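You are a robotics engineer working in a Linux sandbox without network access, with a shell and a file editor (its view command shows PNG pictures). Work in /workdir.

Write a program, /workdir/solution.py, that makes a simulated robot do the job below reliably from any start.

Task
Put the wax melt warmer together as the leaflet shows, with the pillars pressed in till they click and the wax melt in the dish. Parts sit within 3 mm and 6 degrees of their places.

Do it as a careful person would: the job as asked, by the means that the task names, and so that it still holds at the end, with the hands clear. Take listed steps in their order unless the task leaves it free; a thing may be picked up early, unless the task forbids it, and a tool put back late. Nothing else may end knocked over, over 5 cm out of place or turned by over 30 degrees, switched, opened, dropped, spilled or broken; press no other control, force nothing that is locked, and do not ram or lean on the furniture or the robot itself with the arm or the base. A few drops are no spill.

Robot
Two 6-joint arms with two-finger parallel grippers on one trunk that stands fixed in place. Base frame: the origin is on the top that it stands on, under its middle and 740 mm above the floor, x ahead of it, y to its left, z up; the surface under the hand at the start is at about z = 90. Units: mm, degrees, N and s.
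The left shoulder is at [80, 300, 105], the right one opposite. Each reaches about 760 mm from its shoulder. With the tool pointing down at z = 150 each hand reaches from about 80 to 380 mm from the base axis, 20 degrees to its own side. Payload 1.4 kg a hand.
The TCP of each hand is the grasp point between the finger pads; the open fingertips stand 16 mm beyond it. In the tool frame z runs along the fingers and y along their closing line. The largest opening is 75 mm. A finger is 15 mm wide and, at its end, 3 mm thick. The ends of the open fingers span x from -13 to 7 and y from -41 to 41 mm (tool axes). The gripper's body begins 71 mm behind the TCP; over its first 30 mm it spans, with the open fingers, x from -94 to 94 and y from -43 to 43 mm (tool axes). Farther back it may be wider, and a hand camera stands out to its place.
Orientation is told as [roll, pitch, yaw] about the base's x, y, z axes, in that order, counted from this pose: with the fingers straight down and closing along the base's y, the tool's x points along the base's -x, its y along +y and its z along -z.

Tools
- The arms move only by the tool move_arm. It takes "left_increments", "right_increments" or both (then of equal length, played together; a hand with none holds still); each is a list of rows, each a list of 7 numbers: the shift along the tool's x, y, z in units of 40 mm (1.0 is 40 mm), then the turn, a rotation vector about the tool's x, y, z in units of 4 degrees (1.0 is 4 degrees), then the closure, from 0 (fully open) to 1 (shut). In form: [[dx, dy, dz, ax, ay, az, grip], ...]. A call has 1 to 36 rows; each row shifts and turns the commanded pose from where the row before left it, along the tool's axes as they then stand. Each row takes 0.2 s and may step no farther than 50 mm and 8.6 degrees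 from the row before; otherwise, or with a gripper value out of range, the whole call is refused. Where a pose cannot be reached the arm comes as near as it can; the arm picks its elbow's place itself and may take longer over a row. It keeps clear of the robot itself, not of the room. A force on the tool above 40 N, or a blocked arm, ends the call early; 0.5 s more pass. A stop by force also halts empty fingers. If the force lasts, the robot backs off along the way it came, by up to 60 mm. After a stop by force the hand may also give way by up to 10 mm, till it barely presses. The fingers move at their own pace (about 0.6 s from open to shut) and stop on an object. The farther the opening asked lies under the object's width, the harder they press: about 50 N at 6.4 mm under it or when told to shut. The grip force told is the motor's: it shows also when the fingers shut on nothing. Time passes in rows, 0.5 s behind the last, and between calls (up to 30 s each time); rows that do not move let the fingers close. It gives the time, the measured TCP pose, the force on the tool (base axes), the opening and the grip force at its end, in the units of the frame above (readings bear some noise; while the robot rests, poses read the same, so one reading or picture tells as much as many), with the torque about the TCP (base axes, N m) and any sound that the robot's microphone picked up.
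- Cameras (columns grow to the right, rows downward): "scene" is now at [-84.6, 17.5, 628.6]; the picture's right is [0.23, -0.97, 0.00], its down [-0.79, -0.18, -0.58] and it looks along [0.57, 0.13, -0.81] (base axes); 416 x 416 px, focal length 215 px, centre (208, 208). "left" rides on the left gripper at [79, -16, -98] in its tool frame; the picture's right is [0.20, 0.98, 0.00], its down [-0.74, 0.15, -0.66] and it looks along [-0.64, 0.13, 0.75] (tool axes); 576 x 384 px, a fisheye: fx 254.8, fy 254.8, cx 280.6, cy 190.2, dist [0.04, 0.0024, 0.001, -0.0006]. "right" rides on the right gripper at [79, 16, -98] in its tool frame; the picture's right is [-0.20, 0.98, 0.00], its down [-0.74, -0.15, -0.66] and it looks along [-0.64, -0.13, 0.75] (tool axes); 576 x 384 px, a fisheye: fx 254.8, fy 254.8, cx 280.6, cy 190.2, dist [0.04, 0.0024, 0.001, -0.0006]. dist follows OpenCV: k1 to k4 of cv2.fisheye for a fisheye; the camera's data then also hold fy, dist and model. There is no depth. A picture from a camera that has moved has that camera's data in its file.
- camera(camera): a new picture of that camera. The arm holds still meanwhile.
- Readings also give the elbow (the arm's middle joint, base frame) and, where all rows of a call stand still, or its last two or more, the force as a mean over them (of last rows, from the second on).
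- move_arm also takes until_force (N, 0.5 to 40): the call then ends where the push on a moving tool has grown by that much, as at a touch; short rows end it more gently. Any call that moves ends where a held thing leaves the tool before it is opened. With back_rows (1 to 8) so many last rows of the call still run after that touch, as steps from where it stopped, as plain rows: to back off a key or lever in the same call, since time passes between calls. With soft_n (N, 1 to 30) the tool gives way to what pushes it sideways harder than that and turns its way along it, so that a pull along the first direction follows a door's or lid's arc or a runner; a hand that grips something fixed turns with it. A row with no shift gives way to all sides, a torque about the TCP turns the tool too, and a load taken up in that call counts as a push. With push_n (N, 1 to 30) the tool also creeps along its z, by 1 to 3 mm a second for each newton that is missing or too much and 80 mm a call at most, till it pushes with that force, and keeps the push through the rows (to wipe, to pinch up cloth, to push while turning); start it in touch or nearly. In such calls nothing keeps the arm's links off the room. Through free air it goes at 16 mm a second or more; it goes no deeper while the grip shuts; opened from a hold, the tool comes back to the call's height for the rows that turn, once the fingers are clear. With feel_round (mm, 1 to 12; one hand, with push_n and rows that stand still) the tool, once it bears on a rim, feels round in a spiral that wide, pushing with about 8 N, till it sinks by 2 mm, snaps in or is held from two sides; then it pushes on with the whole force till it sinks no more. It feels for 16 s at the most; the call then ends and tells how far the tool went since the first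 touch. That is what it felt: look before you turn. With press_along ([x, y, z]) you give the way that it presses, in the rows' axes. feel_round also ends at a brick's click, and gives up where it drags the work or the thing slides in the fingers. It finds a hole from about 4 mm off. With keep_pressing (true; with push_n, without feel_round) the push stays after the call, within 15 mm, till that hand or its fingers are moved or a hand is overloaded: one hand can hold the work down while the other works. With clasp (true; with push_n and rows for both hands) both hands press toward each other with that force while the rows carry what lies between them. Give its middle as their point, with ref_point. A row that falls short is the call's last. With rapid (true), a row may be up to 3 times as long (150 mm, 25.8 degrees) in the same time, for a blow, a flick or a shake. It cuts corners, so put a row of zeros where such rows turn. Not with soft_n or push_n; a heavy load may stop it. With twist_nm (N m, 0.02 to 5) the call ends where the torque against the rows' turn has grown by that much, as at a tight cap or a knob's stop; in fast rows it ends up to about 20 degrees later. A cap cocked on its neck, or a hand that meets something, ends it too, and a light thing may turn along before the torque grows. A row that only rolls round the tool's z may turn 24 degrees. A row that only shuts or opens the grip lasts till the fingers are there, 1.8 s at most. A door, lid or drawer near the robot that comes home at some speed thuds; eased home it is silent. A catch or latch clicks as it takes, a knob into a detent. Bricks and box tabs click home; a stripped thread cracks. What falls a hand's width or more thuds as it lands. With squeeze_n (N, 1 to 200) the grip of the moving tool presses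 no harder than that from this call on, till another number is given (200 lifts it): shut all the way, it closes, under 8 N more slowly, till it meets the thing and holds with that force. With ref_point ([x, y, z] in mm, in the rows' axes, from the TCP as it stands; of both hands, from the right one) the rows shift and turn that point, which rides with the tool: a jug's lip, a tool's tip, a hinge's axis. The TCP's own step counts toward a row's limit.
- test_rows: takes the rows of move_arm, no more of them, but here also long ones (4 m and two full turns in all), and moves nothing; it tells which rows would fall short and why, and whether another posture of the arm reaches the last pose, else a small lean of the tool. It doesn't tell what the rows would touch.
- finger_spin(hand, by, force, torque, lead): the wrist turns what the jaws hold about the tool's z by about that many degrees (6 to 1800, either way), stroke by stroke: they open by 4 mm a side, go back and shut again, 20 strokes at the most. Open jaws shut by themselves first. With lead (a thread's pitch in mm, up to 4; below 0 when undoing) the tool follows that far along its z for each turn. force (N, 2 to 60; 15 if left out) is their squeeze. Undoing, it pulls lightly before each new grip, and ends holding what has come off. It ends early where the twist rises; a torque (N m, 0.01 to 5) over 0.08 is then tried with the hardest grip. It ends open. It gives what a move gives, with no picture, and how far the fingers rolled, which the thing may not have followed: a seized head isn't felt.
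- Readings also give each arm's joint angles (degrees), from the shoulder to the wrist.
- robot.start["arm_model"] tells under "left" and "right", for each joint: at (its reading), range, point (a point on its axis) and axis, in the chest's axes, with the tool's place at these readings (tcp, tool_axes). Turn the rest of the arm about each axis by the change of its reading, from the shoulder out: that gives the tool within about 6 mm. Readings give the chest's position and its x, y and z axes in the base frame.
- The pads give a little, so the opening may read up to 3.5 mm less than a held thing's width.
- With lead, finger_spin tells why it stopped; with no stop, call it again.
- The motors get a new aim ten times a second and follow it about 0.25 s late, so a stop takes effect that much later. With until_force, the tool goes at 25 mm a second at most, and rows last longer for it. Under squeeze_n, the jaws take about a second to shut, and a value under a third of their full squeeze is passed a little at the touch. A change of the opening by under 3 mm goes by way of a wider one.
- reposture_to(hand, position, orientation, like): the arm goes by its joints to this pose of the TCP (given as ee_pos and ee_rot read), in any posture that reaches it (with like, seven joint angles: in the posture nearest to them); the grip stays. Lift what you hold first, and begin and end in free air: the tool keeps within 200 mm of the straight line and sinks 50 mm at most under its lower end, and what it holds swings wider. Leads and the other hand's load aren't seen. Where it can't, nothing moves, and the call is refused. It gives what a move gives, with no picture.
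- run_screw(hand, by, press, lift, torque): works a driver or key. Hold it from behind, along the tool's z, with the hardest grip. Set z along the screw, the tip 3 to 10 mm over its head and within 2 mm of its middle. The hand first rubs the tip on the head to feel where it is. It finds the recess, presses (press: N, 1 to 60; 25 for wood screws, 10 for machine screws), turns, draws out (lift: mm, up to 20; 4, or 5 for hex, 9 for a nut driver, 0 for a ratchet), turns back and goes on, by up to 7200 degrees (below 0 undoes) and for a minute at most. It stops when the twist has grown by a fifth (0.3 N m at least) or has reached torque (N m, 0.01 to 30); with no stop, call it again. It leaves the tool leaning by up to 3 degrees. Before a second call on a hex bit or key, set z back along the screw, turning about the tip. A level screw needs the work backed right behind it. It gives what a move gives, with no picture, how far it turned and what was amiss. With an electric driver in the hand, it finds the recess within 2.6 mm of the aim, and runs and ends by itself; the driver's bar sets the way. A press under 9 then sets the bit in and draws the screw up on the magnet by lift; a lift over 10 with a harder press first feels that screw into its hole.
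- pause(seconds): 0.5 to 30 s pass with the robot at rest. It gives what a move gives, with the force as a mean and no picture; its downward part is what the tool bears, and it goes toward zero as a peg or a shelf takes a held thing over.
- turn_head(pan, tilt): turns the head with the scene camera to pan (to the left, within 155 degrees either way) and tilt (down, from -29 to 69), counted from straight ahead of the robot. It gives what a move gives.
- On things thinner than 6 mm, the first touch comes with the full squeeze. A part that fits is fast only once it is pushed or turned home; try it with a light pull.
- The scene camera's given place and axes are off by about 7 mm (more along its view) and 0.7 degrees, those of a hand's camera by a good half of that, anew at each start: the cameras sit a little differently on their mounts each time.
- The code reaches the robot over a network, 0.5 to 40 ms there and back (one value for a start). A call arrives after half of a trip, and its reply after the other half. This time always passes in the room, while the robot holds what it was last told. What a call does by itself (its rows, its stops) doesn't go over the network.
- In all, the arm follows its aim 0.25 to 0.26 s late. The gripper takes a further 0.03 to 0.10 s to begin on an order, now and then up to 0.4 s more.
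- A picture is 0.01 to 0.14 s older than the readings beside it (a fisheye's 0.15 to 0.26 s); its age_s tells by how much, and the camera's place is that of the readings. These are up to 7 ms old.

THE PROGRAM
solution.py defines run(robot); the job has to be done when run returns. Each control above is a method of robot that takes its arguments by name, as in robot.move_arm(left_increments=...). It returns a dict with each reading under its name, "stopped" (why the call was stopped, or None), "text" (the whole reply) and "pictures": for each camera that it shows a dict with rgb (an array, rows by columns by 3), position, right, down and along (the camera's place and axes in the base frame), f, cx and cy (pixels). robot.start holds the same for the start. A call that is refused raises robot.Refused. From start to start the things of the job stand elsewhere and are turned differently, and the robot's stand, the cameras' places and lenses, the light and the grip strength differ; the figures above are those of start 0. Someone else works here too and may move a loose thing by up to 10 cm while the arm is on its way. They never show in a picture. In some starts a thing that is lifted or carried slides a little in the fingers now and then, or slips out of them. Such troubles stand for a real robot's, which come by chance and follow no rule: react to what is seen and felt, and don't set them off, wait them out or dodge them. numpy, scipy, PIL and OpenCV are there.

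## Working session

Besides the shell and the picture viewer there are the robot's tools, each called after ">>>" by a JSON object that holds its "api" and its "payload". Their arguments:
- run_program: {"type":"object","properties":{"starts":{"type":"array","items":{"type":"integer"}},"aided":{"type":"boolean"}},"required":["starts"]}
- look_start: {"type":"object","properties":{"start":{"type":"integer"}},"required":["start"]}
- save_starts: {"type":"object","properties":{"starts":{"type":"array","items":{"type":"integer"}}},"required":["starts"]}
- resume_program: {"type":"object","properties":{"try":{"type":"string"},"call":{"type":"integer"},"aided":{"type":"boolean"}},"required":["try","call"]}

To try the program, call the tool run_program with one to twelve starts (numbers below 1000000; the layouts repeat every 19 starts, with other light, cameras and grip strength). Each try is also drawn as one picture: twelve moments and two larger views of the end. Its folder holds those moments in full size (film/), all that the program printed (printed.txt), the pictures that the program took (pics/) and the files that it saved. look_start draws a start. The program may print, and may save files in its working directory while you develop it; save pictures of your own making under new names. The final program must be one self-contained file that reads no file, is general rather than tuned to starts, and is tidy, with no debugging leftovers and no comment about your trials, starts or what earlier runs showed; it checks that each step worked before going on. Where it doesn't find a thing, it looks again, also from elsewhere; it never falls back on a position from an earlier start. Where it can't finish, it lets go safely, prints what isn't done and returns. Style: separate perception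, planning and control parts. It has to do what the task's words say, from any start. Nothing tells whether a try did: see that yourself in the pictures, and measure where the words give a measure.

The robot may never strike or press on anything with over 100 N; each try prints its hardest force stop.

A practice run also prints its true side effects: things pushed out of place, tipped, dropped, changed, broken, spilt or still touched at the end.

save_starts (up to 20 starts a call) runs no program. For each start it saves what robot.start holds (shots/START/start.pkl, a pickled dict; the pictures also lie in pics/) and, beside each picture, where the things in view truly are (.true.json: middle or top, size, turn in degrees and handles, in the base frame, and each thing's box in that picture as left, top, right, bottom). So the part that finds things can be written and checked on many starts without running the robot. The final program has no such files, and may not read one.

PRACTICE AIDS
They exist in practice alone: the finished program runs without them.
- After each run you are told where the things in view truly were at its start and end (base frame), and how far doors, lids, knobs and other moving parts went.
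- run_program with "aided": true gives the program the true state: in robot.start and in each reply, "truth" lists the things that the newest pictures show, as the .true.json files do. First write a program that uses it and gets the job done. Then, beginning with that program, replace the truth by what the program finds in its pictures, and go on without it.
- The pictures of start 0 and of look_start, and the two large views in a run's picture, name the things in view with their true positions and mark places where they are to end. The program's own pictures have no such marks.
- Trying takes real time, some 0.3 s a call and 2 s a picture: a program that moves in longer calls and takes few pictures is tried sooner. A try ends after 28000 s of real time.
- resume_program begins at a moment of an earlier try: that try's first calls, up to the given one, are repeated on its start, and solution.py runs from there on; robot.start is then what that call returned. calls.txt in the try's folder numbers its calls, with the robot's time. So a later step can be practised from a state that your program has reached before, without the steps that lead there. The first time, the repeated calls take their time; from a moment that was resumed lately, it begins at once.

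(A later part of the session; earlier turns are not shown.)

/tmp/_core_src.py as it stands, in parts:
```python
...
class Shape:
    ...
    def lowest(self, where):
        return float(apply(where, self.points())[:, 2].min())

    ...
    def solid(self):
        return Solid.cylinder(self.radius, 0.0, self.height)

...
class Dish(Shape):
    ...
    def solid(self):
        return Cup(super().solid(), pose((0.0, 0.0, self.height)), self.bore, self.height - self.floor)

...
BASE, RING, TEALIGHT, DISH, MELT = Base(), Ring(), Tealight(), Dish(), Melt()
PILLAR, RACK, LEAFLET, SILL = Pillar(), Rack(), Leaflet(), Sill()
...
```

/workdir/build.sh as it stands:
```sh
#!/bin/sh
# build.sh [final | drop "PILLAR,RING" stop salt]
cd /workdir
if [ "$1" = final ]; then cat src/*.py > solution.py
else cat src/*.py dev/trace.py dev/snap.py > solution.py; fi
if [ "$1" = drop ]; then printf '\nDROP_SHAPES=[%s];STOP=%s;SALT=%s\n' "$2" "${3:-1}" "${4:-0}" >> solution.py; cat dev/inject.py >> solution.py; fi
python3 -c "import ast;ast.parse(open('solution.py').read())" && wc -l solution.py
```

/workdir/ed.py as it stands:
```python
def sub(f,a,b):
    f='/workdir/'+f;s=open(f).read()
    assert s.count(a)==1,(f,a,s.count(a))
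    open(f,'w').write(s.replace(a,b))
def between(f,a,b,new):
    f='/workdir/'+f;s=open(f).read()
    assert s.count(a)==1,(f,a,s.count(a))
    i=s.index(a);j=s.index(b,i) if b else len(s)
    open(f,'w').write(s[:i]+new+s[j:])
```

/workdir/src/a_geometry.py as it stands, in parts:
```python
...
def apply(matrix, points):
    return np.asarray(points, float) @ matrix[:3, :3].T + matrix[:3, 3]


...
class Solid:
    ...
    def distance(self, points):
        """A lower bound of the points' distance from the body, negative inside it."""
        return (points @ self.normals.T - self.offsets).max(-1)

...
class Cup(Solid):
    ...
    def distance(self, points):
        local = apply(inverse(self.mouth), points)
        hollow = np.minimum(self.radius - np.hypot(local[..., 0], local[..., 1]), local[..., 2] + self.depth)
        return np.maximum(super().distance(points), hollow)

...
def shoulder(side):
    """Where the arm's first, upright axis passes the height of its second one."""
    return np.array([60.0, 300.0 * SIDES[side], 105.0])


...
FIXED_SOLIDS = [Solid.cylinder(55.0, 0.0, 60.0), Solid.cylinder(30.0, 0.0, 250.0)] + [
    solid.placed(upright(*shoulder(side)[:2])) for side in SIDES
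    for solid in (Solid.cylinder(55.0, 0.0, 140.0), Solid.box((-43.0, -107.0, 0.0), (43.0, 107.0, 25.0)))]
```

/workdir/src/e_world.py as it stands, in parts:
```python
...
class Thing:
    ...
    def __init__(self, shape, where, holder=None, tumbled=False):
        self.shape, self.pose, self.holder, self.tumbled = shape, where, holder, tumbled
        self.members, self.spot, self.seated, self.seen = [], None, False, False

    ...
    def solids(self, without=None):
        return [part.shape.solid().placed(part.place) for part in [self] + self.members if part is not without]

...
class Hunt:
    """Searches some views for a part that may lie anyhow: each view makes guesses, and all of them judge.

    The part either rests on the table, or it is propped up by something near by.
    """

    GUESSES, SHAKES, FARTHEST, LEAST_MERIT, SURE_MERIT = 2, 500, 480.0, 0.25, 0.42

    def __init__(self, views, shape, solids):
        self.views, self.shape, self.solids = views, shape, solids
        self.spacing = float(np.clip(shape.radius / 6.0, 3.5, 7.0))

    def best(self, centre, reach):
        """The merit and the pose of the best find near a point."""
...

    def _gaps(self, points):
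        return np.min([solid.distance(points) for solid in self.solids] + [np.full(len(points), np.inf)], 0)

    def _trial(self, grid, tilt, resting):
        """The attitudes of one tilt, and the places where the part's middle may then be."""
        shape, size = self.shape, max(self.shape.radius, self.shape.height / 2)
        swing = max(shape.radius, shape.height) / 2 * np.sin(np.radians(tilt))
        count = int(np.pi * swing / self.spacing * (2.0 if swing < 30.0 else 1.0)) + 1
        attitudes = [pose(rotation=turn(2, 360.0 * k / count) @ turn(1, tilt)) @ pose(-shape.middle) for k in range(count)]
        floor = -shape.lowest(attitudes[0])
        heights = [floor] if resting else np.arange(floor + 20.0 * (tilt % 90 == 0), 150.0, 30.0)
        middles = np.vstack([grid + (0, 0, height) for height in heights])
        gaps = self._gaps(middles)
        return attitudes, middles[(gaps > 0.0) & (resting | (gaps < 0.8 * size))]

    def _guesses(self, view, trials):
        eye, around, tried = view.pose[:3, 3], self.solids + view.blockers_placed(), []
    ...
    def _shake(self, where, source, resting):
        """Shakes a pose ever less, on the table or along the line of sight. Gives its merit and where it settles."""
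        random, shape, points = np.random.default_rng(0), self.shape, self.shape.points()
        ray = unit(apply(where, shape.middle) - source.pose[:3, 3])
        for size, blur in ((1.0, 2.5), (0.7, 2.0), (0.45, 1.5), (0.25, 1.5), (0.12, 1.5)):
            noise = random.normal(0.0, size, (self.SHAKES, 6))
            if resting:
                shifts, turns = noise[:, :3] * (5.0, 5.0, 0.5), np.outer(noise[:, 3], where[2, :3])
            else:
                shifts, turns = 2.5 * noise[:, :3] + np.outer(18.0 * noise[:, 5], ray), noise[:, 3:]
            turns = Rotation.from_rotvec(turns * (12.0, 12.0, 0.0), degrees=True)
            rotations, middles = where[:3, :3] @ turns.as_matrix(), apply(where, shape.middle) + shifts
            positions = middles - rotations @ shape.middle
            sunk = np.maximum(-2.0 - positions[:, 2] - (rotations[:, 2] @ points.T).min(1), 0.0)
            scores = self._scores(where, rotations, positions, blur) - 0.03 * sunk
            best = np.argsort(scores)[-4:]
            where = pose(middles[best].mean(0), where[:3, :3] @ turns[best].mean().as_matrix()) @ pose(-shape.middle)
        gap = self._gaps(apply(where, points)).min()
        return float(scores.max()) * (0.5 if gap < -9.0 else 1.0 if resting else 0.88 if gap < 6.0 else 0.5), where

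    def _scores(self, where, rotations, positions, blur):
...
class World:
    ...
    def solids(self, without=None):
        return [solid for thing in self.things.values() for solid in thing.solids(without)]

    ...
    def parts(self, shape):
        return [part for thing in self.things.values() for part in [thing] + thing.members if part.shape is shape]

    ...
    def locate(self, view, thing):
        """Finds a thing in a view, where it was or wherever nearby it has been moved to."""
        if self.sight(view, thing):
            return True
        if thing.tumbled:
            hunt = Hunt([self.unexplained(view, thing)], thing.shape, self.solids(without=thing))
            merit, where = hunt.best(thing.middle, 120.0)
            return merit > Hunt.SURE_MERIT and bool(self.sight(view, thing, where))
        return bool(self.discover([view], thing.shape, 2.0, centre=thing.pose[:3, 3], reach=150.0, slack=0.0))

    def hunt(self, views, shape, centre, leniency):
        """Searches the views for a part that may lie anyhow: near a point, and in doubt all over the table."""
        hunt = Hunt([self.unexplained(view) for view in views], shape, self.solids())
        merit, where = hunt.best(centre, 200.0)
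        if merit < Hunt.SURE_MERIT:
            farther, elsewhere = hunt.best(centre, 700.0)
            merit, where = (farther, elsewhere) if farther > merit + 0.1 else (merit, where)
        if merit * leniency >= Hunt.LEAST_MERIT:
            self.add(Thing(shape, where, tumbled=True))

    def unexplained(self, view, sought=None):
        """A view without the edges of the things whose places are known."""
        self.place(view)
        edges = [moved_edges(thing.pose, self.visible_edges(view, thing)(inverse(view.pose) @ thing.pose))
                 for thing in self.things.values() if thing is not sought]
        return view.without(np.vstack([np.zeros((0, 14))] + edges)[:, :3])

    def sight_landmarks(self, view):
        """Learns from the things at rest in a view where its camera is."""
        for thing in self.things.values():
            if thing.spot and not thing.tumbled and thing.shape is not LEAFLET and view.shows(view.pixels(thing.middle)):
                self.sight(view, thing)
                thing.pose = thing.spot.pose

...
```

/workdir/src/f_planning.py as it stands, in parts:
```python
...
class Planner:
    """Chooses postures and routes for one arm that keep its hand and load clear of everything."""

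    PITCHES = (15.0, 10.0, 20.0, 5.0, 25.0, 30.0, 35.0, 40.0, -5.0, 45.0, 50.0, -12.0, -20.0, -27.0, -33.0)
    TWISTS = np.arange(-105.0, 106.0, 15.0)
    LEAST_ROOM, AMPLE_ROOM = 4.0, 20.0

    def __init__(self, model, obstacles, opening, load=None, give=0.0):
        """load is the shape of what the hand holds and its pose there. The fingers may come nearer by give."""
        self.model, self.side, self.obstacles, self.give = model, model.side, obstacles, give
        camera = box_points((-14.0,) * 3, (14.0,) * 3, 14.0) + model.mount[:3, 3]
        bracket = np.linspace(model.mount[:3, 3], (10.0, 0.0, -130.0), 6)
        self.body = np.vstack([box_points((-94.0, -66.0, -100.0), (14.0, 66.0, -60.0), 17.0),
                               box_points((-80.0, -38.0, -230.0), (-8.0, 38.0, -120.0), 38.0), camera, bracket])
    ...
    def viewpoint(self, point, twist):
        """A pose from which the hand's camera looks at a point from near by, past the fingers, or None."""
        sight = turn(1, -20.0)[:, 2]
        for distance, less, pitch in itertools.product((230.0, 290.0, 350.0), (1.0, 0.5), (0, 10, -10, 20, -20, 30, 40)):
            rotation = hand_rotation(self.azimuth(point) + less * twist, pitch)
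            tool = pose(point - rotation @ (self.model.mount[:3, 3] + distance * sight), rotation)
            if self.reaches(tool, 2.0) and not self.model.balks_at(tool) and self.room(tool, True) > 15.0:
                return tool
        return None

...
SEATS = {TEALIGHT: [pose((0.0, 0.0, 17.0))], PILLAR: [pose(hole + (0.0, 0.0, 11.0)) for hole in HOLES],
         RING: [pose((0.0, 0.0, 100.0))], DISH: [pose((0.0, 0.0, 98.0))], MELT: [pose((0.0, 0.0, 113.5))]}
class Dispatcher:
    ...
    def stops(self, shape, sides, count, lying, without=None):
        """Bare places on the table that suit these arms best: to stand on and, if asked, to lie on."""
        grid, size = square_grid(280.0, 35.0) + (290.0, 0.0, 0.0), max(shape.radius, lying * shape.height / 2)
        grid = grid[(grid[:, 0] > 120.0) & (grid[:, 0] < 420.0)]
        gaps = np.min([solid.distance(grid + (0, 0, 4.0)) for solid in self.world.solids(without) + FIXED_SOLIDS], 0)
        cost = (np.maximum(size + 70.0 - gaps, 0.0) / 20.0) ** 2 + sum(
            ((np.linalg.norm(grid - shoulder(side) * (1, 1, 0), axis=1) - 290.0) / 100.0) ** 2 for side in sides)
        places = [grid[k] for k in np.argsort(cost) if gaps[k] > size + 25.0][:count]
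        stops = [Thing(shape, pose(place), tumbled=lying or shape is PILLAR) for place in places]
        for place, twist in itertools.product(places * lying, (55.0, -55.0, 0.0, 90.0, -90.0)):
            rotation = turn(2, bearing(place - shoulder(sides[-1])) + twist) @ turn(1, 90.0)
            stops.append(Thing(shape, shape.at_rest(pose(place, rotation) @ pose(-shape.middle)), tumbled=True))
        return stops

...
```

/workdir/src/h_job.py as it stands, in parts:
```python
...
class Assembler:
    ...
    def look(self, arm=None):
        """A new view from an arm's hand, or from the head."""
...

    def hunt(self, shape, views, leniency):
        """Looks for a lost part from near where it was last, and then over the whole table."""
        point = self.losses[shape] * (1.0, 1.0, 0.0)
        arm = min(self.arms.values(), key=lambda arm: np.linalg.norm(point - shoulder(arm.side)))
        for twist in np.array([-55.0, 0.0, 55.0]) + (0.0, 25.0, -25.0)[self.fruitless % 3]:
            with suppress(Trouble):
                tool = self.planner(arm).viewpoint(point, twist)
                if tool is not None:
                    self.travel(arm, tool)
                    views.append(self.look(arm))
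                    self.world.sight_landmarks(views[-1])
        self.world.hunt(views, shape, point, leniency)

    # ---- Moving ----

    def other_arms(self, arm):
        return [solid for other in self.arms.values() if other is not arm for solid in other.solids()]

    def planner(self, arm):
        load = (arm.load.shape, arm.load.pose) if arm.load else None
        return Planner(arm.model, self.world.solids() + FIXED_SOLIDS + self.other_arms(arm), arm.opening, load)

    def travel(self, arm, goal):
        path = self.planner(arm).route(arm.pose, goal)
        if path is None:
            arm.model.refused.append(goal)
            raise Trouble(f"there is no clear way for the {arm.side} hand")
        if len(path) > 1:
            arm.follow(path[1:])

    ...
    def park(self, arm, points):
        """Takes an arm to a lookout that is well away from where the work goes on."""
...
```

```bash
cd /workdir; cat src/a_geometry.py; cat dev/trace.py dev/snap.py; cat st.py lg.py
```

```text
"""Assembles the wax melt warmer: tealight, three pillars, ring, dish, wax melt.

Lengths are in mm and angles in degrees; poses are 4x4 matrices. The table top is z = 0.
The file runs from geometry over perception and planning to control and the job itself.
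"""
import copy
import itertools
from contextlib import suppress
from dataclasses import dataclass
from types import SimpleNamespace
from typing import NamedTuple

import cv2
import numpy as np
from scipy.linalg import block_diag
from scipy.spatial.transform import Rotation


# ======================================================================================
# Geometry
# ======================================================================================

def pose(position=(0.0, 0.0, 0.0), rotation=None):
    matrix = np.eye(4)
    matrix[:3, 3] = position
    if rotation is not None:
        matrix[:3, :3] = rotation
    return matrix


def turn(axis, angle):
    """Rotation matrix about the x (0), y (1) or z (2) axis."""
    c, s = np.cos(np.radians(angle)), np.sin(np.radians(angle))
    i, j = (axis + 1) % 3, (axis + 2) % 3
    matrix = np.eye(3)
    matrix[i, i], matrix[i, j], matrix[j, i], matrix[j, j] = c, -s, s, c
    return matrix


def upright(x, y, z=0.0, yaw=0.0):
    return pose((x, y, z), turn(2, yaw))


def inverse(matrix):
    return pose(-matrix[:3, :3].T @ matrix[:3, 3], matrix[:3, :3].T)


def apply(matrix, points):
    return np.asarray(points, float) @ matrix[:3, :3].T + matrix[:3, 3]


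def step_pose(step):
    """Pose of a step given as a shift and a rotation vector."""
    return pose(step[:3], cv2.Rodrigues(np.radians(np.asarray(step[3:], float)))[0])


def step_between(start, end):
    """The shift and rotation vector, in the axes of start, that lead to end."""
    change = inverse(start) @ end
    return np.r_[change[:3, 3], Rotation.from_matrix(change[:3, :3]).as_rotvec(degrees=True)]


def adjoint(matrix):
    """Carries small steps from a pose's own axes into the frame that the pose is given in."""
    carry = np.zeros((6, 6))
    carry[:3, :3] = carry[3:, 3:] = matrix[:3, :3]
    carry[:3, 3:] = np.radians(np.cross(matrix[:3, 3], matrix[:3, :3].T).T)
    return carry


def shifted(matrix, shift):
    return pose(matrix[:3, 3] + shift, matrix[:3, :3])


def raised(matrix, height):
    return shifted(matrix, (0.0, 0.0, height))


def backed(tool, distance):
    return shifted(tool, -distance * tool[:3, 2])


def unit(vectors):
    vectors = np.asarray(vectors, float)
    return vectors / (np.linalg.norm(vectors, axis=-1, keepdims=True) + 1e-12)


def bearing(vector):
    return float(np.degrees(np.arctan2(vector[1], vector[0])))


def direction(angle):
    angle = np.radians(angle)
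    return np.stack([np.cos(angle), np.sin(angle), np.zeros_like(angle)], -1)


def wrap(angle, period=360.0):
    return (angle + period / 2) % period - period / 2


def square_grid(reach, spacing):
    line = np.arange(-int(reach / spacing), int(reach / spacing) + 1) * spacing
    return np.stack(np.meshgrid(line, line, 0.0), -1).reshape(-1, 3)


def tilt_of(matrix):
    return float(np.degrees(np.arccos(np.clip(matrix[2, 2], -1, 1))))


def is_lying(matrix):
    return 45.0 < tilt_of(matrix) < 135.0


def spun_like(matrix, other):
    """A pose turned about its own z axis to lie as near as it can to another one."""
    change = matrix[:3, :3].T @ other[:3, :3]
    return matrix @ upright(0, 0, 0, bearing((change[0, 0] + change[1, 1], change[1, 0] - change[0, 1])))


def squaring(line, normal):
    """The least rotation that makes a line square to a normal."""
    return step_pose(np.r_[0, 0, 0, unit(np.cross(normal, line)) * np.degrees(np.arcsin(np.clip(line @ normal, -1, 1)))])[:3, :3]


class Solid:
    """A convex body, bounded by planes: a point is inside where normal . point <= offset."""

    def __init__(self, normals, offsets):
        length = np.linalg.norm(np.asarray(normals, float), axis=1)
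        self.normals = np.asarray(normals, float) / length[:, None]
        self.offsets = np.asarray(offsets, float) / length

    @classmethod
    def box(cls, low, high):
        return cls(np.r_[np.eye(3), -np.eye(3)], np.r_[high, np.negative(low)])

    @classmethod
    def cylinder(cls, radius, bottom, top):
        sides = 20 if radius > 20 else 10
        normals = np.r_[direction(np.arange(sides) * 360.0 / sides), [[0, 0, 1], [0, 0, -1]]]
        return cls(normals, np.r_[np.full(sides, radius), top, -bottom])

    def placed(self, where):
        normals = self.normals @ where[:3, :3].T
        return Solid(normals, self.offsets + normals @ where[:3, 3])

    def distance(self, points):
        """A lower bound of the points' distance from the body, negative inside it."""
        return (points @ self.normals.T - self.offsets).max(-1)

    def hides(self, eye, points, margin):
        """Tells for each point whether its line of sight passes through the grown body."""
        room = self.offsets + margin - self.normals @ eye
        rate = (points - eye) @ self.normals.T
        crossing = room / np.where(np.abs(rate) < 1e-9, 1e-9, rate)
        enters = np.where(rate <= -1e-9, crossing, 0.0).max(-1)
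        leaves = np.where(rate > -1e-9, crossing, 1.0).min(-1)
        return np.maximum(enters, 0.0) < np.minimum(leaves, 1.0)


class Cup(Solid):
    """A body with a round hollow of some depth, whose mouth lies in the xy plane of a pose."""

    def __init__(self, body, mouth, radius, depth):
        super().__init__(body.normals, body.offsets)
        self.mouth, self.radius, self.depth = mouth, radius, depth

    def placed(self, where):
        return Cup(super().placed(where), where @ self.mouth, self.radius, self.depth)

    def distance(self, points):
        local = apply(inverse(self.mouth), points)
        hollow = np.minimum(self.radius - np.hypot(local[..., 0], local[..., 1]), local[..., 2] + self.depth)
        return np.maximum(super().distance(points), hollow)

    def hides(self, eye, points, margin):
        near, far = apply(inverse(self.mouth), eye), apply(inverse(self.mouth), points)
        crossing = near + (far - near) * (near[2] / (near[2] - far[:, 2:] + 1e-9))
        through = np.maximum(np.hypot(crossing[:, 0], crossing[:, 1]), np.hypot(far[:, 0], far[:, 1])) < self.radius - margin
        return super().hides(eye, points, margin) & ~(through & (far[:, 2] > -self.depth - 2.0))


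def hidden(eye, points, solids, margin):
    result = np.zeros(len(points), bool)
    for solid in solids:
        result |= solid.hides(eye, points, margin)
    return result


# ======================================================================================
# The arms: kinematics and the shape of a hand
# ======================================================================================

SIDES = {"left": 1.0, "right": -1.0}
POINTING_DOWN = np.diag([-1.0, 1.0, -1.0])
UPPER_ARM, FOREARM, WRIST_LINK = 264.0, (245.0, 60.0), 74.0
WRIST_TO_TCP = np.array([44.0, 0.0, 166.3])
JOINT_LOW = np.array([-140.0, -82.0, 26.0, -84.0, 10.0, -112.0])
JOINT_HIGH = np.array([165.0, 112.0, 170.0, 85.0, 170.0, 112.0])
FULL_OPENING = 75.0


def shoulder(side):
    """Where the arm's first, upright axis passes the height of its second one."""
    return np.array([60.0, 300.0 * SIDES[side], 105.0])


def arm_chain(side, joints):
    """The tool's pose, and a point and the direction of each joint's axis."""
    sign = SIDES[side]
    links = ((2, -sign, 0, (20, 0, 0)), (1, 1, 0, (0, 0, UPPER_ARM)),
             (1, 1, 90, (FOREARM[0], 0, FOREARM[1])), (1, 1, 90, (0, 0, -WRIST_LINK)),
             (0, sign, 90, (0, 0, 0)), (2, sign, 0, (0, 0, 0)))
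    point, rotation, points, axes = shoulder(side), np.eye(3), [], []
    for angle, (axis, sense, zero, link) in zip(joints, links):
        points.append(point)
        axes.append(sense * rotation[:, axis])
        rotation = rotation @ turn(axis, sense * (angle - zero))
        point = point + rotation @ link
    rotation = rotation @ POINTING_DOWN
    return pose(point + rotation @ WRIST_TO_TCP, rotation), np.array(points), np.array(axes)


def forward(side, joints):
    return arm_chain(side, joints)[0]


def joints_for(side, tool):
    """The elbow-up joint angles for a tool pose; a pose too far away gives a straight elbow."""
    sign = SIDES[side]
    wrist = tool[:3, 3] - tool[:3, :3] @ WRIST_TO_TCP - shoulder(side)
    azimuth = bearing(wrist)
    local = turn(2, -azimuth) @ tool[:3, :3] @ POINTING_DOWN
    lean = np.arctan2(local[0, 2], local[2, 2])
    swing = np.degrees(np.arcsin(np.clip(-local[1, 2], -1, 1)))
    roll = np.degrees(np.arctan2(local[1, 0], local[1, 1]))
    out = np.hypot(wrist[0], wrist[1]) - 20.0 + WRIST_LINK * np.sin(lean)
    up = wrist[2] + WRIST_LINK * np.cos(lean)
    fore = np.hypot(*FOREARM)
    bend = np.arccos(np.clip((out ** 2 + up ** 2 - UPPER_ARM ** 2 - fore ** 2)
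                             / (2 * UPPER_ARM * fore), -1, 1))
    rise = np.arctan2(up, out) + np.arctan2(fore * np.sin(bend), UPPER_ARM + fore * np.cos(bend))
    second = 90.0 - np.degrees(rise)
    third = np.degrees(bend + np.arctan2(FOREARM[1], FOREARM[0]))
    fourth = np.degrees(lean) + 180.0 - second - third
    return np.array([-sign * azimuth, second, third, fourth, 90.0 + sign * swing, sign * roll])


def hand_rotation(heading, pitch):
    """Fingers down, closing on a level line, and tipped by pitch toward heading."""
    return turn(2, heading) @ turn(1, -pitch) @ POINTING_DOWN


def hand_solids(opening):
    """The two fingers and the gripper's body, in the tool frame."""
    solids = [Solid.box((-94, -66, -260), (14, 66, -60))]
    for sign in (-1, 1):
        finger = Solid([(0, -sign, 0), (1, 0, 0.04), (0, 0, 1), (0, 0, -1), (-1, 0, 0.81), (0, sign, 0.3)],
                       [0.0, 8.0, 16.5, 70.0, 17.5, 7.2])
        solids.append(finger.placed(pose((0, sign * opening / 2, 0))))
    return solids


def link_solids(side, joints):
    """The upper arm, the forearm and the wrist, in the base frame."""
    points = arm_chain(side, joints)[1]
    across = direction(90.0 - SIDES[side] * joints[0])
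    solids = []
    for start, end, half in ((points[1], points[2], 42.0), (points[2], points[3], 55.0), (points[3], points[4], 40.0)):
        along = unit(end - start)
        link = Solid.box((-20.0, -half, -half), (np.linalg.norm(end - start) + half, half, half))
        solids.append(link.placed(pose(start, np.c_[along, across, np.cross(along, across)])))
    return solids


FIXED_SOLIDS = [Solid.cylinder(55.0, 0.0, 60.0), Solid.cylinder(30.0, 0.0, 250.0)] + [
    solid.placed(upright(*shoulder(side)[:2])) for side in SIDES
    for solid in (Solid.cylinder(55.0, 0.0, 140.0), Solid.box((-43.0, -107.0, 0.0), (43.0, 107.0, 25.0)))]


# ---------------- development tracing (not part of the final program) ----------------
import pickle, traceback, time, sys
np.set_printoptions(precision=2, suppress=True, linewidth=220)
class Trace:
    out=None; calls=[]; npic=0; fits=[]; view=None
def say(*a): print(*a,file=Trace.out,flush=True)
class Recorder:
    def __init__(s,robot):
        s._r=robot;s.start=robot.start;s.Refused=robot.Refused;Trace.calls.append(('start',{},s._slim(robot.start)))
    def _slim(s,r):
        r=dict(r)
        if r.get('pictures'):
            r['pictures']={k:dict(v,rgb=cv2.imencode('.png',np.asarray(v['rgb']))[1]) for k,v in r['pictures'].items()}
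        return r
    def __getattr__(s,name):
        def call(**kw):
            r=getattr(s._r,name)(**kw);Trace.calls.append((name,kw,s._slim(r)));n=len(Trace.calls)-1
            if name=='camera': say(f"#{n} picture {kw['camera']}");Trace.truth=r.get('truth')
            elif name=='pause' and 'heard' in r: say(f"#{n} pause",r['heard'])
            elif name!='pause':
                h='left' if 'left_increments' in kw else 'right'
                extra={k:v for k,v in r.items() if k not in s.start and k!='taken' and 'stopped' not in k and 'allow' not in k and 'mean' not in k}
                say(f"#{n} {name} {h} n={len(kw.get(h+'_increments',[]))} t={r.get('time_s')}",{k:v for k,v in kw.items() if 'increments' not in k} or '',r.get(h+'_ee_pos'),'F',r.get(h+'_force'),'w',r.get(h+'_gripper_width'),r.get(h+'_gripper_force'),(r['stopped'] or '')[:95],extra or '')
            return r
        return call
_fit=Fit.__init__
def _fit_init(s,view,*a,**k):
    _fit(s,view,*a,**k);Trace.last=s
Fit.__init__=_fit_init
def _note(view,name,ok):
    f=Trace.last
    if f is None: return 'no fit'
    if hasattr(f,'rows'): Trace.fits.append((view.number,name,ok,view.project(apply(f.pose,f.rows[:,:3])).astype(np.float32),f.matched))
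    return f"{'ok ' if ok else 'BAD'} sh {f.share:.2f} n {f.count} sur {f.surprise:.1f}"
_view=View.__init__
def _view_init(s,p): _view(s,p);s.number=len(Trace.calls)-1
View.__init__=_view_init
def _wrap(cls,name,report):
    old=getattr(cls,name)
    def new(s,*a,**k):
        Trace.last=None;r=old(s,*a,**k);report(s,r,*a,**k);return r
    setattr(cls,name,new)
def _p(T): return f"{T[:3,3]} yaw {bearing(T[:2,0]):.1f} tilt {tilt_of(T):.1f}"
_wrap(World,'sight',lambda s,r,view,thing,guess=None: say(f"    sight #{view.number} {thing.shape.name}",_note(view,thing.shape.name,r is not None),(_q(thing.shape,thing.pose) if thing.tumbled else _p(thing.pose)) if r else ''))
def _held(s,view,load):
    g0=load.gripped
    if not hasattr(load,'first'): load.first=g0
    r=_sh(s,view,load);Trace.last=r or Trace.last
    Trace.held.append((view.number,load.shape.name,inverse(view.camera.mount)@load.pose,view.camera.mount,g0,view.pose,[(x.normals,x.offsets) for x in view.fingers]))
    say(f"    held {load.shape.name} {'SLIP' if load.gripped is not g0 else ''}",_note(view,'held',r is not None),step_between(np.eye(4),load.pose@inverse(load.first)));return r
_sh=World.sight_held;World.sight_held=_held
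_wrap(World,'sight',lambda s,r,view,thing,guess=None: Trace.seen.append((view.number,thing.shape.name,inverse(view.pose)@thing.pose,None,None,view.pose,[(x.normals,x.offsets) for x in view.blockers],len(thing.members))) if r else None)
_wrap(Assembler,'offset',lambda s,r,*a: say("    offset",np.array(r)))
_wrap(World,'sight_member',lambda s,r,view,m: say(f"    member {m.shape.name}",_note(view,'member',r is not None),step_between(m.pose,r) if r is not None else ''))
_wrap(World,'search',lambda s,r,views,shape,**k: say(f"    search {shape.name}",[(round(m,2),p[:2,3].round().tolist()) for m,p in r]))
_wrap(Dispatcher,'next_move',lambda s,r,*a: say("    move",(r[0],r[1].place[:3,3].round(),r[2].place[:3,3].round()) if r else None))
_wrap(Assembler,'hover',lambda s,r,*a: say("    how",np.round(r)))
_wrap(Planner,'_detour',lambda s,r,*a: say("    DETOUR",r and len(r)))
def _enter(name):
    old=getattr(Assembler,name)
    def new(s,*a,**k):
        say(f"== {name}",*[getattr(x,'side',None) or getattr(x,'name',None) or getattr(getattr(x,'shape',None),'name','') for x in a]);return old(s,*a,**k)
    setattr(Assembler,name,new)
for _n in ('take','put','survey','withdraw','hunt','lay_down','lose'): _enter(_n)
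def _q(sh,T): return f"mid {apply(T,sh.middle).round(1)} axis {T[:3,2]}"
_wrap(Hunt,'best',lambda s,r,c,reach: say(f"    HUNT {s.shape.name} reach {reach} at {c.round()}: {r[0]:.2f}",_q(s.shape,r[1]) if r[1] is not None else ''))
_wrap(Hunt,'_shake',lambda s,r,w,v,rest: r[0]>0.15 and say(f"      guess{'R' if rest else ' '} #{v.number} {_q(s.shape,w)} -> {r[0]:.2f} {_q(s.shape,r[1])}"))
_nm=Assembler.next_move
def _next(s): say('== fit_part',s.steps_left()[0].name);return _nm(s)
Assembler.next_move=_next
_trouble=Trouble.__init__
def _trouble_init(s,*a): say('!! TROUBLE',*a);_trouble(s,*a)
Trouble.__init__=_trouble_init
_ainit=Assembler.__init__
def _a_init(s,robot): _ainit(s,robot);Trace.job=s
Assembler.__init__=_a_init
_run=run
def run(robot):
    Trace.out=open('dev.txt','w');Trace.calls=[];Trace.fits=[];Trace.held=[];Trace.seen=[];t0=time.process_time()
    try: _run(Recorder(robot))
    except Exception:
        say(traceback.format_exc());print(traceback.format_exc().strip().split('\n')[-1][-150:])
    for a in Trace.job.arms.values(): say('model',a.side,a.model.values)
    say('cpu',time.process_time()-t0)
    ids={};cal=Trace.job.world.calibration
    S=[(getattr(st.camera,'side','scene'),st.joints,st.told_pose,None if spot is None else ids.setdefault(spot,len(ids)),None if spot is None else spot.pose,p,step,cov) for st,spot,p,step,cov in cal.sightings]
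    pickle.dump(dict(S=S,mount={s:a.model.told_mount for s,a in Trace.job.arms.items()},values={s:a.model.values for s,a in Trace.job.arms.items()},seen=Trace.seen,snaps=Trace.snaps,calls=Trace.calls,fits=Trace.fits,held=Trace.held),open('log.pkl','wb'))
Trace.snaps=[]
def _snapshot(job,tag):
    th=lambda t:(t.shape.name,t.pose.copy(),t.tumbled,t.seated,t.seen,[th(m) for m in t.members])
    Trace.snaps.append(dict(tag=tag,call=len(Trace.calls)-1,things=[th(t) for t in job.world.things.values()],working=job.working,
        arms={s:dict(mount=a.model.told_mount,values=a.model.values.copy(),refused=list(a.model.refused),told=a.told,opening=a.opening,load=a.load and (a.load.shape.name,a.load.pose)) for s,a in job.arms.items()}))
_nm3=Assembler.next_move
def _snap_next(s): _snapshot(s,'move');return _nm3(s)
Assembler.next_move=_snap_next
_lk3=Assembler.look
def _snap_look(s,arm=None):
    v=_lk3(s,arm);_snapshot(s,'look');Trace.snaps[-1]['view']=(v.pose,[(x.normals,x.offsets) for x in v.blockers],v.joints,arm and arm.side);return v
Assembler.look=_snap_look
"""st.py glob : per-run summary of offsets, members, troubles"""
import sys,glob,re
for d in sorted(glob.glob('/workdir/runs/'+sys.argv[1]),key=lambda d:(d.split('_')[0],int(d.split('start')[-1]))):
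    t=open(d+'/dev.txt').read();out=[]
    for part in t.split('== fit_part ')[1:]:
        name=part.split('\n')[0].split()[-1][:4]
        offs=[tuple(float(x) for x in m.split()) for m in re.findall(r'offset \[([^\]]*)\]',part)]
        mem=re.findall(r'member .*? (ok|BAD) +sh (\S+) n (\d+) sur \S+ (?:\[([^\]]*)\])?',part)
        s=name+' '+'/'.join(f'{a:.1f}' for a,b in offs[1:])+(f' h{offs[-1][1]:.1f}' if offs else '')
        if mem: m=mem[-1];s+=f" m{m[1]}"+('' if m[0]=='ok' else 'BAD')+(' (%.1f %.1f %.1f)'%tuple(float(x) for x in m[3].split()[:3]) if m[3] else '')
        n=part.count('SLIP');b=len(re.findall(r'held .* BAD',part));c=len(re.findall(r'sight .* BAD',part))
        s+=(f' SLIP{n}' if n else '')+(f' heldBAD{b}' if b else '')+(f' sightBAD{c}' if c else '')+(' snap' if 'snap' in part else '')
        for tr in re.findall(r'!! TROUBLE (.*)',part): s+=' !!'+tr
        out.append(s)
    print(d.split('/')[-1],re.findall(r'cpu (\d+)',t));print('   '+'\n   '.join(out))
"""lg.py start [from_pattern] [lines] : compact log"""
import sys,glob,re
d=sys.argv[1]
if not d.startswith('runs'): d=sorted(glob.glob(f'/workdir/runs/*_start{d}'))[-1]
lines=open(d+'/dev.txt').read().split('\n')
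pat=sys.argv[2] if len(sys.argv)>2 else '== fit_part'
n=int(sys.argv[3]) if len(sys.argv)>3 else 60
i=next(k for k,l in enumerate(lines) if re.search(pat,l))
for l in [l for l in lines[i:] if ' picture ' not in l][:n]:
    l=re.sub(r' +',' ',l).replace('move_arm ','').replace("'until_force'",'uf').replace('the force on the tool changed by as much as was asked','FORCE').replace('[ ','[').replace(' ]',']')
    print(l[:170])
```

```bash
cd /workdir; cat > /tmp/e1.py <<'EOF'
exec(open('/workdir/ed.py').read())
sub('src/a_geometry.py','''def hidden(eye, points, solids, margin):''','''def gaps_to(solids, points):
    return np.min([solid.distance(points) for solid in solids] + [np.full(len(points), np.inf)], 0)


def hidden(eye, points, solids, margin):''')
sub('src/e_world.py','''    The part either rests on the table, or it is propped up by something near by.
    """
''','''    The part rests on the table, or leans on something, or is caught off the table by other parts.
    """
''')
sub('src/e_world.py','''    def __init__(self, views, shape, solids):
        self.views, self.shape, self.solids = views, shape, solids
''','''    def __init__(self, views, shape, things):
        self.views, self.shape = views, shape
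        self.solids = [solid for thing in things for solid in thing.solids()]
        self.catchers = [solid for thing in things if thing.shape not in (LEAFLET, SILL) for solid in thing.solids()]
''')
between('src/e_world.py','''    def _gaps(self, points):''','''    def _trial(''','')
sub('src/e_world.py','''        middles = np.vstack([grid + (0, 0, height) for height in heights])
        gaps = self._gaps(middles)
        return attitudes, middles[(gaps > 0.0) & (resting | (gaps < 0.8 * size))]
''','''        middles = np.vstack([grid + (0, 0, height) for height in heights])
        gaps = gaps_to(self.solids, middles)
        propped = np.where(middles[:, 2] > floor + 1.0, gaps_to(self.catchers, middles), gaps) < 0.8 * size
        return attitudes, middles[(gaps > 0.0) & (resting | propped)]
''')
sub('src/e_world.py','''        gap = self._gaps(apply(where, points)).min()
        return float(scores.max()) * (0.5 if gap < -9.0 else 1.0 if resting else 0.88 if gap < 6.0 else 0.5), where
''','''        gap = gaps_to(self.solids, apply(where, points)).min()
        propped = (gap if shape.lowest(where) < 12.0 else gaps_to(self.catchers, apply(where, points)).min()) < 6.0
        return float(scores.max()) * (0.5 if gap < -9.0 else 1.0 if resting else 0.88 if propped else 0.5), where
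''')
sub('src/e_world.py','''            hunt = Hunt([self.unexplained(view, thing)], thing.shape, self.solids(without=thing))
''','''            others = [other for other in self.things.values() if other is not thing]
            hunt = Hunt([self.unexplained(view, thing)], thing.shape, others)
''')
sub('src/e_world.py','''shape, self.solids())
        merit, where = hunt.best(centre, 200.0)''','''shape, self.things.values())
        merit, where = hunt.best(centre, 200.0)''')
sub('src/e_world.py','farther > merit + 0.1','farther > merit + 0.06')
sub('src/f_planning.py','''        gaps = np.min([solid.distance(grid + (0, 0, 4.0)) for solid in self.world.solids(without) + FIXED_SOLIDS], 0)
''','''        gaps = gaps_to(self.world.solids(without) + FIXED_SOLIDS, grid + (0, 0, 4.0))
''')
sub('src/f_planning.py','itertools.product((230.0, 290.0, 350.0), (1.0, 0.5), (0, 10, -10, 20, -20, 30, 40)):','itertools.product((230.0, 290.0, 350.0, 170.0), (1.0, 0.5), self.VIEW_PITCHES):')
sub('src/f_planning.py','''    TWISTS = np.arange(-105.0, 106.0, 15.0)
''','''    VIEW_PITCHES = (0.0, 10.0, -10.0, 20.0, -20.0, 30.0, 40.0)
    TWISTS = np.arange(-105.0, 106.0, 15.0)
''')
between('src/h_job.py','''    def hunt(self, shape, views, leniency):''','''    # ---- Moving ----''','''    def hunt(self, shape, views, leniency):
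        """Looks for a lost part with both hands: round where it was last, and round the base and its seat."""
        lost, stand = self.losses[shape] * (1.0, 1.0, 0.0), self.world.things.get(BASE)
        seats = [apply(stand.pose @ SEATS[shape][0], shape.middle)] if stand else []
        near, far = sorted(self.arms.values(), key=lambda arm: np.linalg.norm(lost - shoulder(arm.side)))
        for arm, twists in ((far, (0.0,)), (near, (-55.0, 0.0, 55.0))):
            for point, twist in [(lost, twist) for twist in twists] + [(seat, 0.0) for seat in seats]:
                with suppress(Trouble):
                    tool = self.planner(arm).viewpoint(point, twist + (0.0, 25.0, -25.0)[self.fruitless % 3])
                    if tool is not None:
                        self.travel(arm, tool)
                        views.append(self.look(arm))
                        self.world.sight_landmarks(views[-1])
            with suppress(Trouble):
                self.park(far, [lost] + seats)
        self.world.hunt(views, shape, lost, leniency)

''')
EOF
python3 /tmp/e1.py; ./build.sh; cat dev/state.py; cat t23.py
```

```text
2468 solution.py
from core import *
exec(open('/workdir/dev/replay.py').read())
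SH={s.name:s for s in (BASE,RING,TEALIGHT,DISH,MELT,PILLAR,RACK,LEAFLET,SILL)}
def restore(snap):
    M={}
    for s,a in snap['arms'].items():
        M[s]=ArmModel(s,a['mount']);M[s].values=a['values'].copy();M[s].refused=list(a['refused'])
    W=World([*M.values()])
    def mk(t,holder=None):
        x=Thing(SH[t[0]],t[1],holder,t[2]);x.seated,x.seen=t[3:5];x.members=[mk(m,x) for m in t[5]];return x
    for t in snap['things']: W.things[SH[t[0]]]=mk(t)
    for m in M.values():
        c=W.calibration.columns[m];W.calibration.covariance[c,c]*=0.0004
    return W,M
def snap_at(L,call,tag=None): return [s for s in L['snaps'] if s['call']<=call and tag in (None,s['tag'])][-1]
def view_at(L,n,M=None):
    s=[s for s in L['snaps'] if s['call']==n and 'view' in s][0];v=logged_view(L,n)
    v.pose=s['view'][0];v.blockers=[Solid(*x) for x in s['view'][1]];v.joints=s['view'][2];v.number=n
    if M and s['view'][3]: v.camera=M[s['view'][3]];v.pose=v.camera.place(v)[0]
    return v
import sys,time;sys.path.insert(0,'dev')
from core import *;from data import *
def world_of(i):
    L,T=survey(i)
    models={s:ArmModel(s,inverse(told(e['r'],s))@View(e['pic']).told_pose) for e in L[:2] for s in [e['cam']]}
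    models={s:models[s] for s in SIDES}
    W=World(models.values())
    for S in (LEAFLET,RING,BASE,RACK,MELT,DISH,TEALIGHT):
        t=[t for t in T if t['name']==(S.name if S is not LEAFLET else 'warmer leaflet')]
        if not t: continue
        P=upright(*t[0]['centre'][:2],0,t[0]['yaw'])
        if S is LEAFLET:P=P@pose((150,-66,0))
        W.things[S]=Thing(S,P)
    W.things[RACK].members=[Thing(PILLAR,p,W.things[RACK]) for p in RACK.slots]
    if i not in (6,11,17): W.add(Thing(SILL,upright(0,0,0,-45)@pose((405 if i in (1,7,12,14,15,18) else 452,0,0))))
    return W,models
def simulate(W,M):
    D=Dispatcher(W,M);o='';working='left';steps=list(STEPS)
    home=lambda s:pose(shoulder(s)+190*direction(10*SIDES[s])+(0,0,80),hand_rotation(10*SIDES[s],11))
    at={s:home(s) for s in M}
    for k in range(16):
        if not steps: break
        S=steps[0];mv=D.next_move(S,working)
        if mv is None: o+=f' | {S.name[-4:]} NONE';steps.pop(0);continue
        s,part,t=mv
        if s!=working: at[working]=home(working)
        working=s;c,g=D.transfer(M[s],part,t);grip=GRIPS[S];tool=grip.tool(part.place,g);held=grip.held(tool,part.place)
        r1=Planner(M[s],W.solids()+FIXED_SOLIDS,grip.opening).route(at[s],backed(tool,APPROACH))
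        W.remove(part);st=D.setting(M[s],held,t)[0]
        r2=Planner(M[s],W.solids()+FIXED_SOLIDS,grip.width,(S,held)).route(raised(tool,grip.lift),raised(st,grip.headroom))
        at[s]=backed(raised(st,grip.lift),25)
        o+=f" | {S.name[-4:]} {s[0]}{c:.0f} p{g[1]:.0f}"+('' if t.holder else f' RELAY{t.pose[:2,3]}')+(' NOWAY1' if r1 is None else '')+(' NOWAY2' if r2 is None else '')
        t.seated=bool(t.holder);W.add(t)
        if t.holder: steps.pop(0)
    return o
if __name__=='__main__':
  for i in map(int,sys.argv[1:]):
    W,M=world_of(i);t0=time.time()
    print(i,simulate(W,M),f'{time.time()-t0:.0f}s',flush=True)
```

```bash
cd /workdir; cat > /tmp/e2.py <<'EOF'
exec(open('/workdir/ed.py').read())
between('src/h_job.py','''    def hunt(self, shape, views, leniency):''','''    # ---- Moving ----''','''    def peer(self, arm, aims):
        """Views from near by. Each aim is a point to look at and a twist of the hand."""
        views = []
        for point, twist in aims:
            with suppress(Trouble):
                tool = self.planner(arm).viewpoint(point, twist + (0.0, 25.0, -25.0)[self.fruitless % 3])
                if tool is not None:
                    self.travel(arm, tool)
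                    views.append(self.look(arm))
                    self.world.sight_landmarks(views[-1])
        with suppress(Trouble):
            self.park(arm, [point for point, _ in aims])
        return views

    def hunt(self, shape, views, leniency):
        """Looks for a lost part with both hands: round where it was last, and at its seat."""
        lost, stand = self.losses[shape] * (1.0, 1.0, 0.0), self.world.things.get(BASE)
        at_seat = [(apply(stand.pose @ SEATS[shape][0], shape.middle), 0.0)] if stand else []
        near, far = sorted(self.arms.values(), key=lambda arm: np.linalg.norm(lost - shoulder(arm.side)))
        views = views + self.peer(far, [(lost, 0.0)] + at_seat)
        views += self.peer(near, [(lost, twist) for twist in (-55.0, 0.0, 55.0)] + at_seat)
        self.world.hunt(views, shape, lost, leniency)

''')
EOF
python3 /tmp/e2.py; ./build.sh
```

```text
2474 solution.py
```

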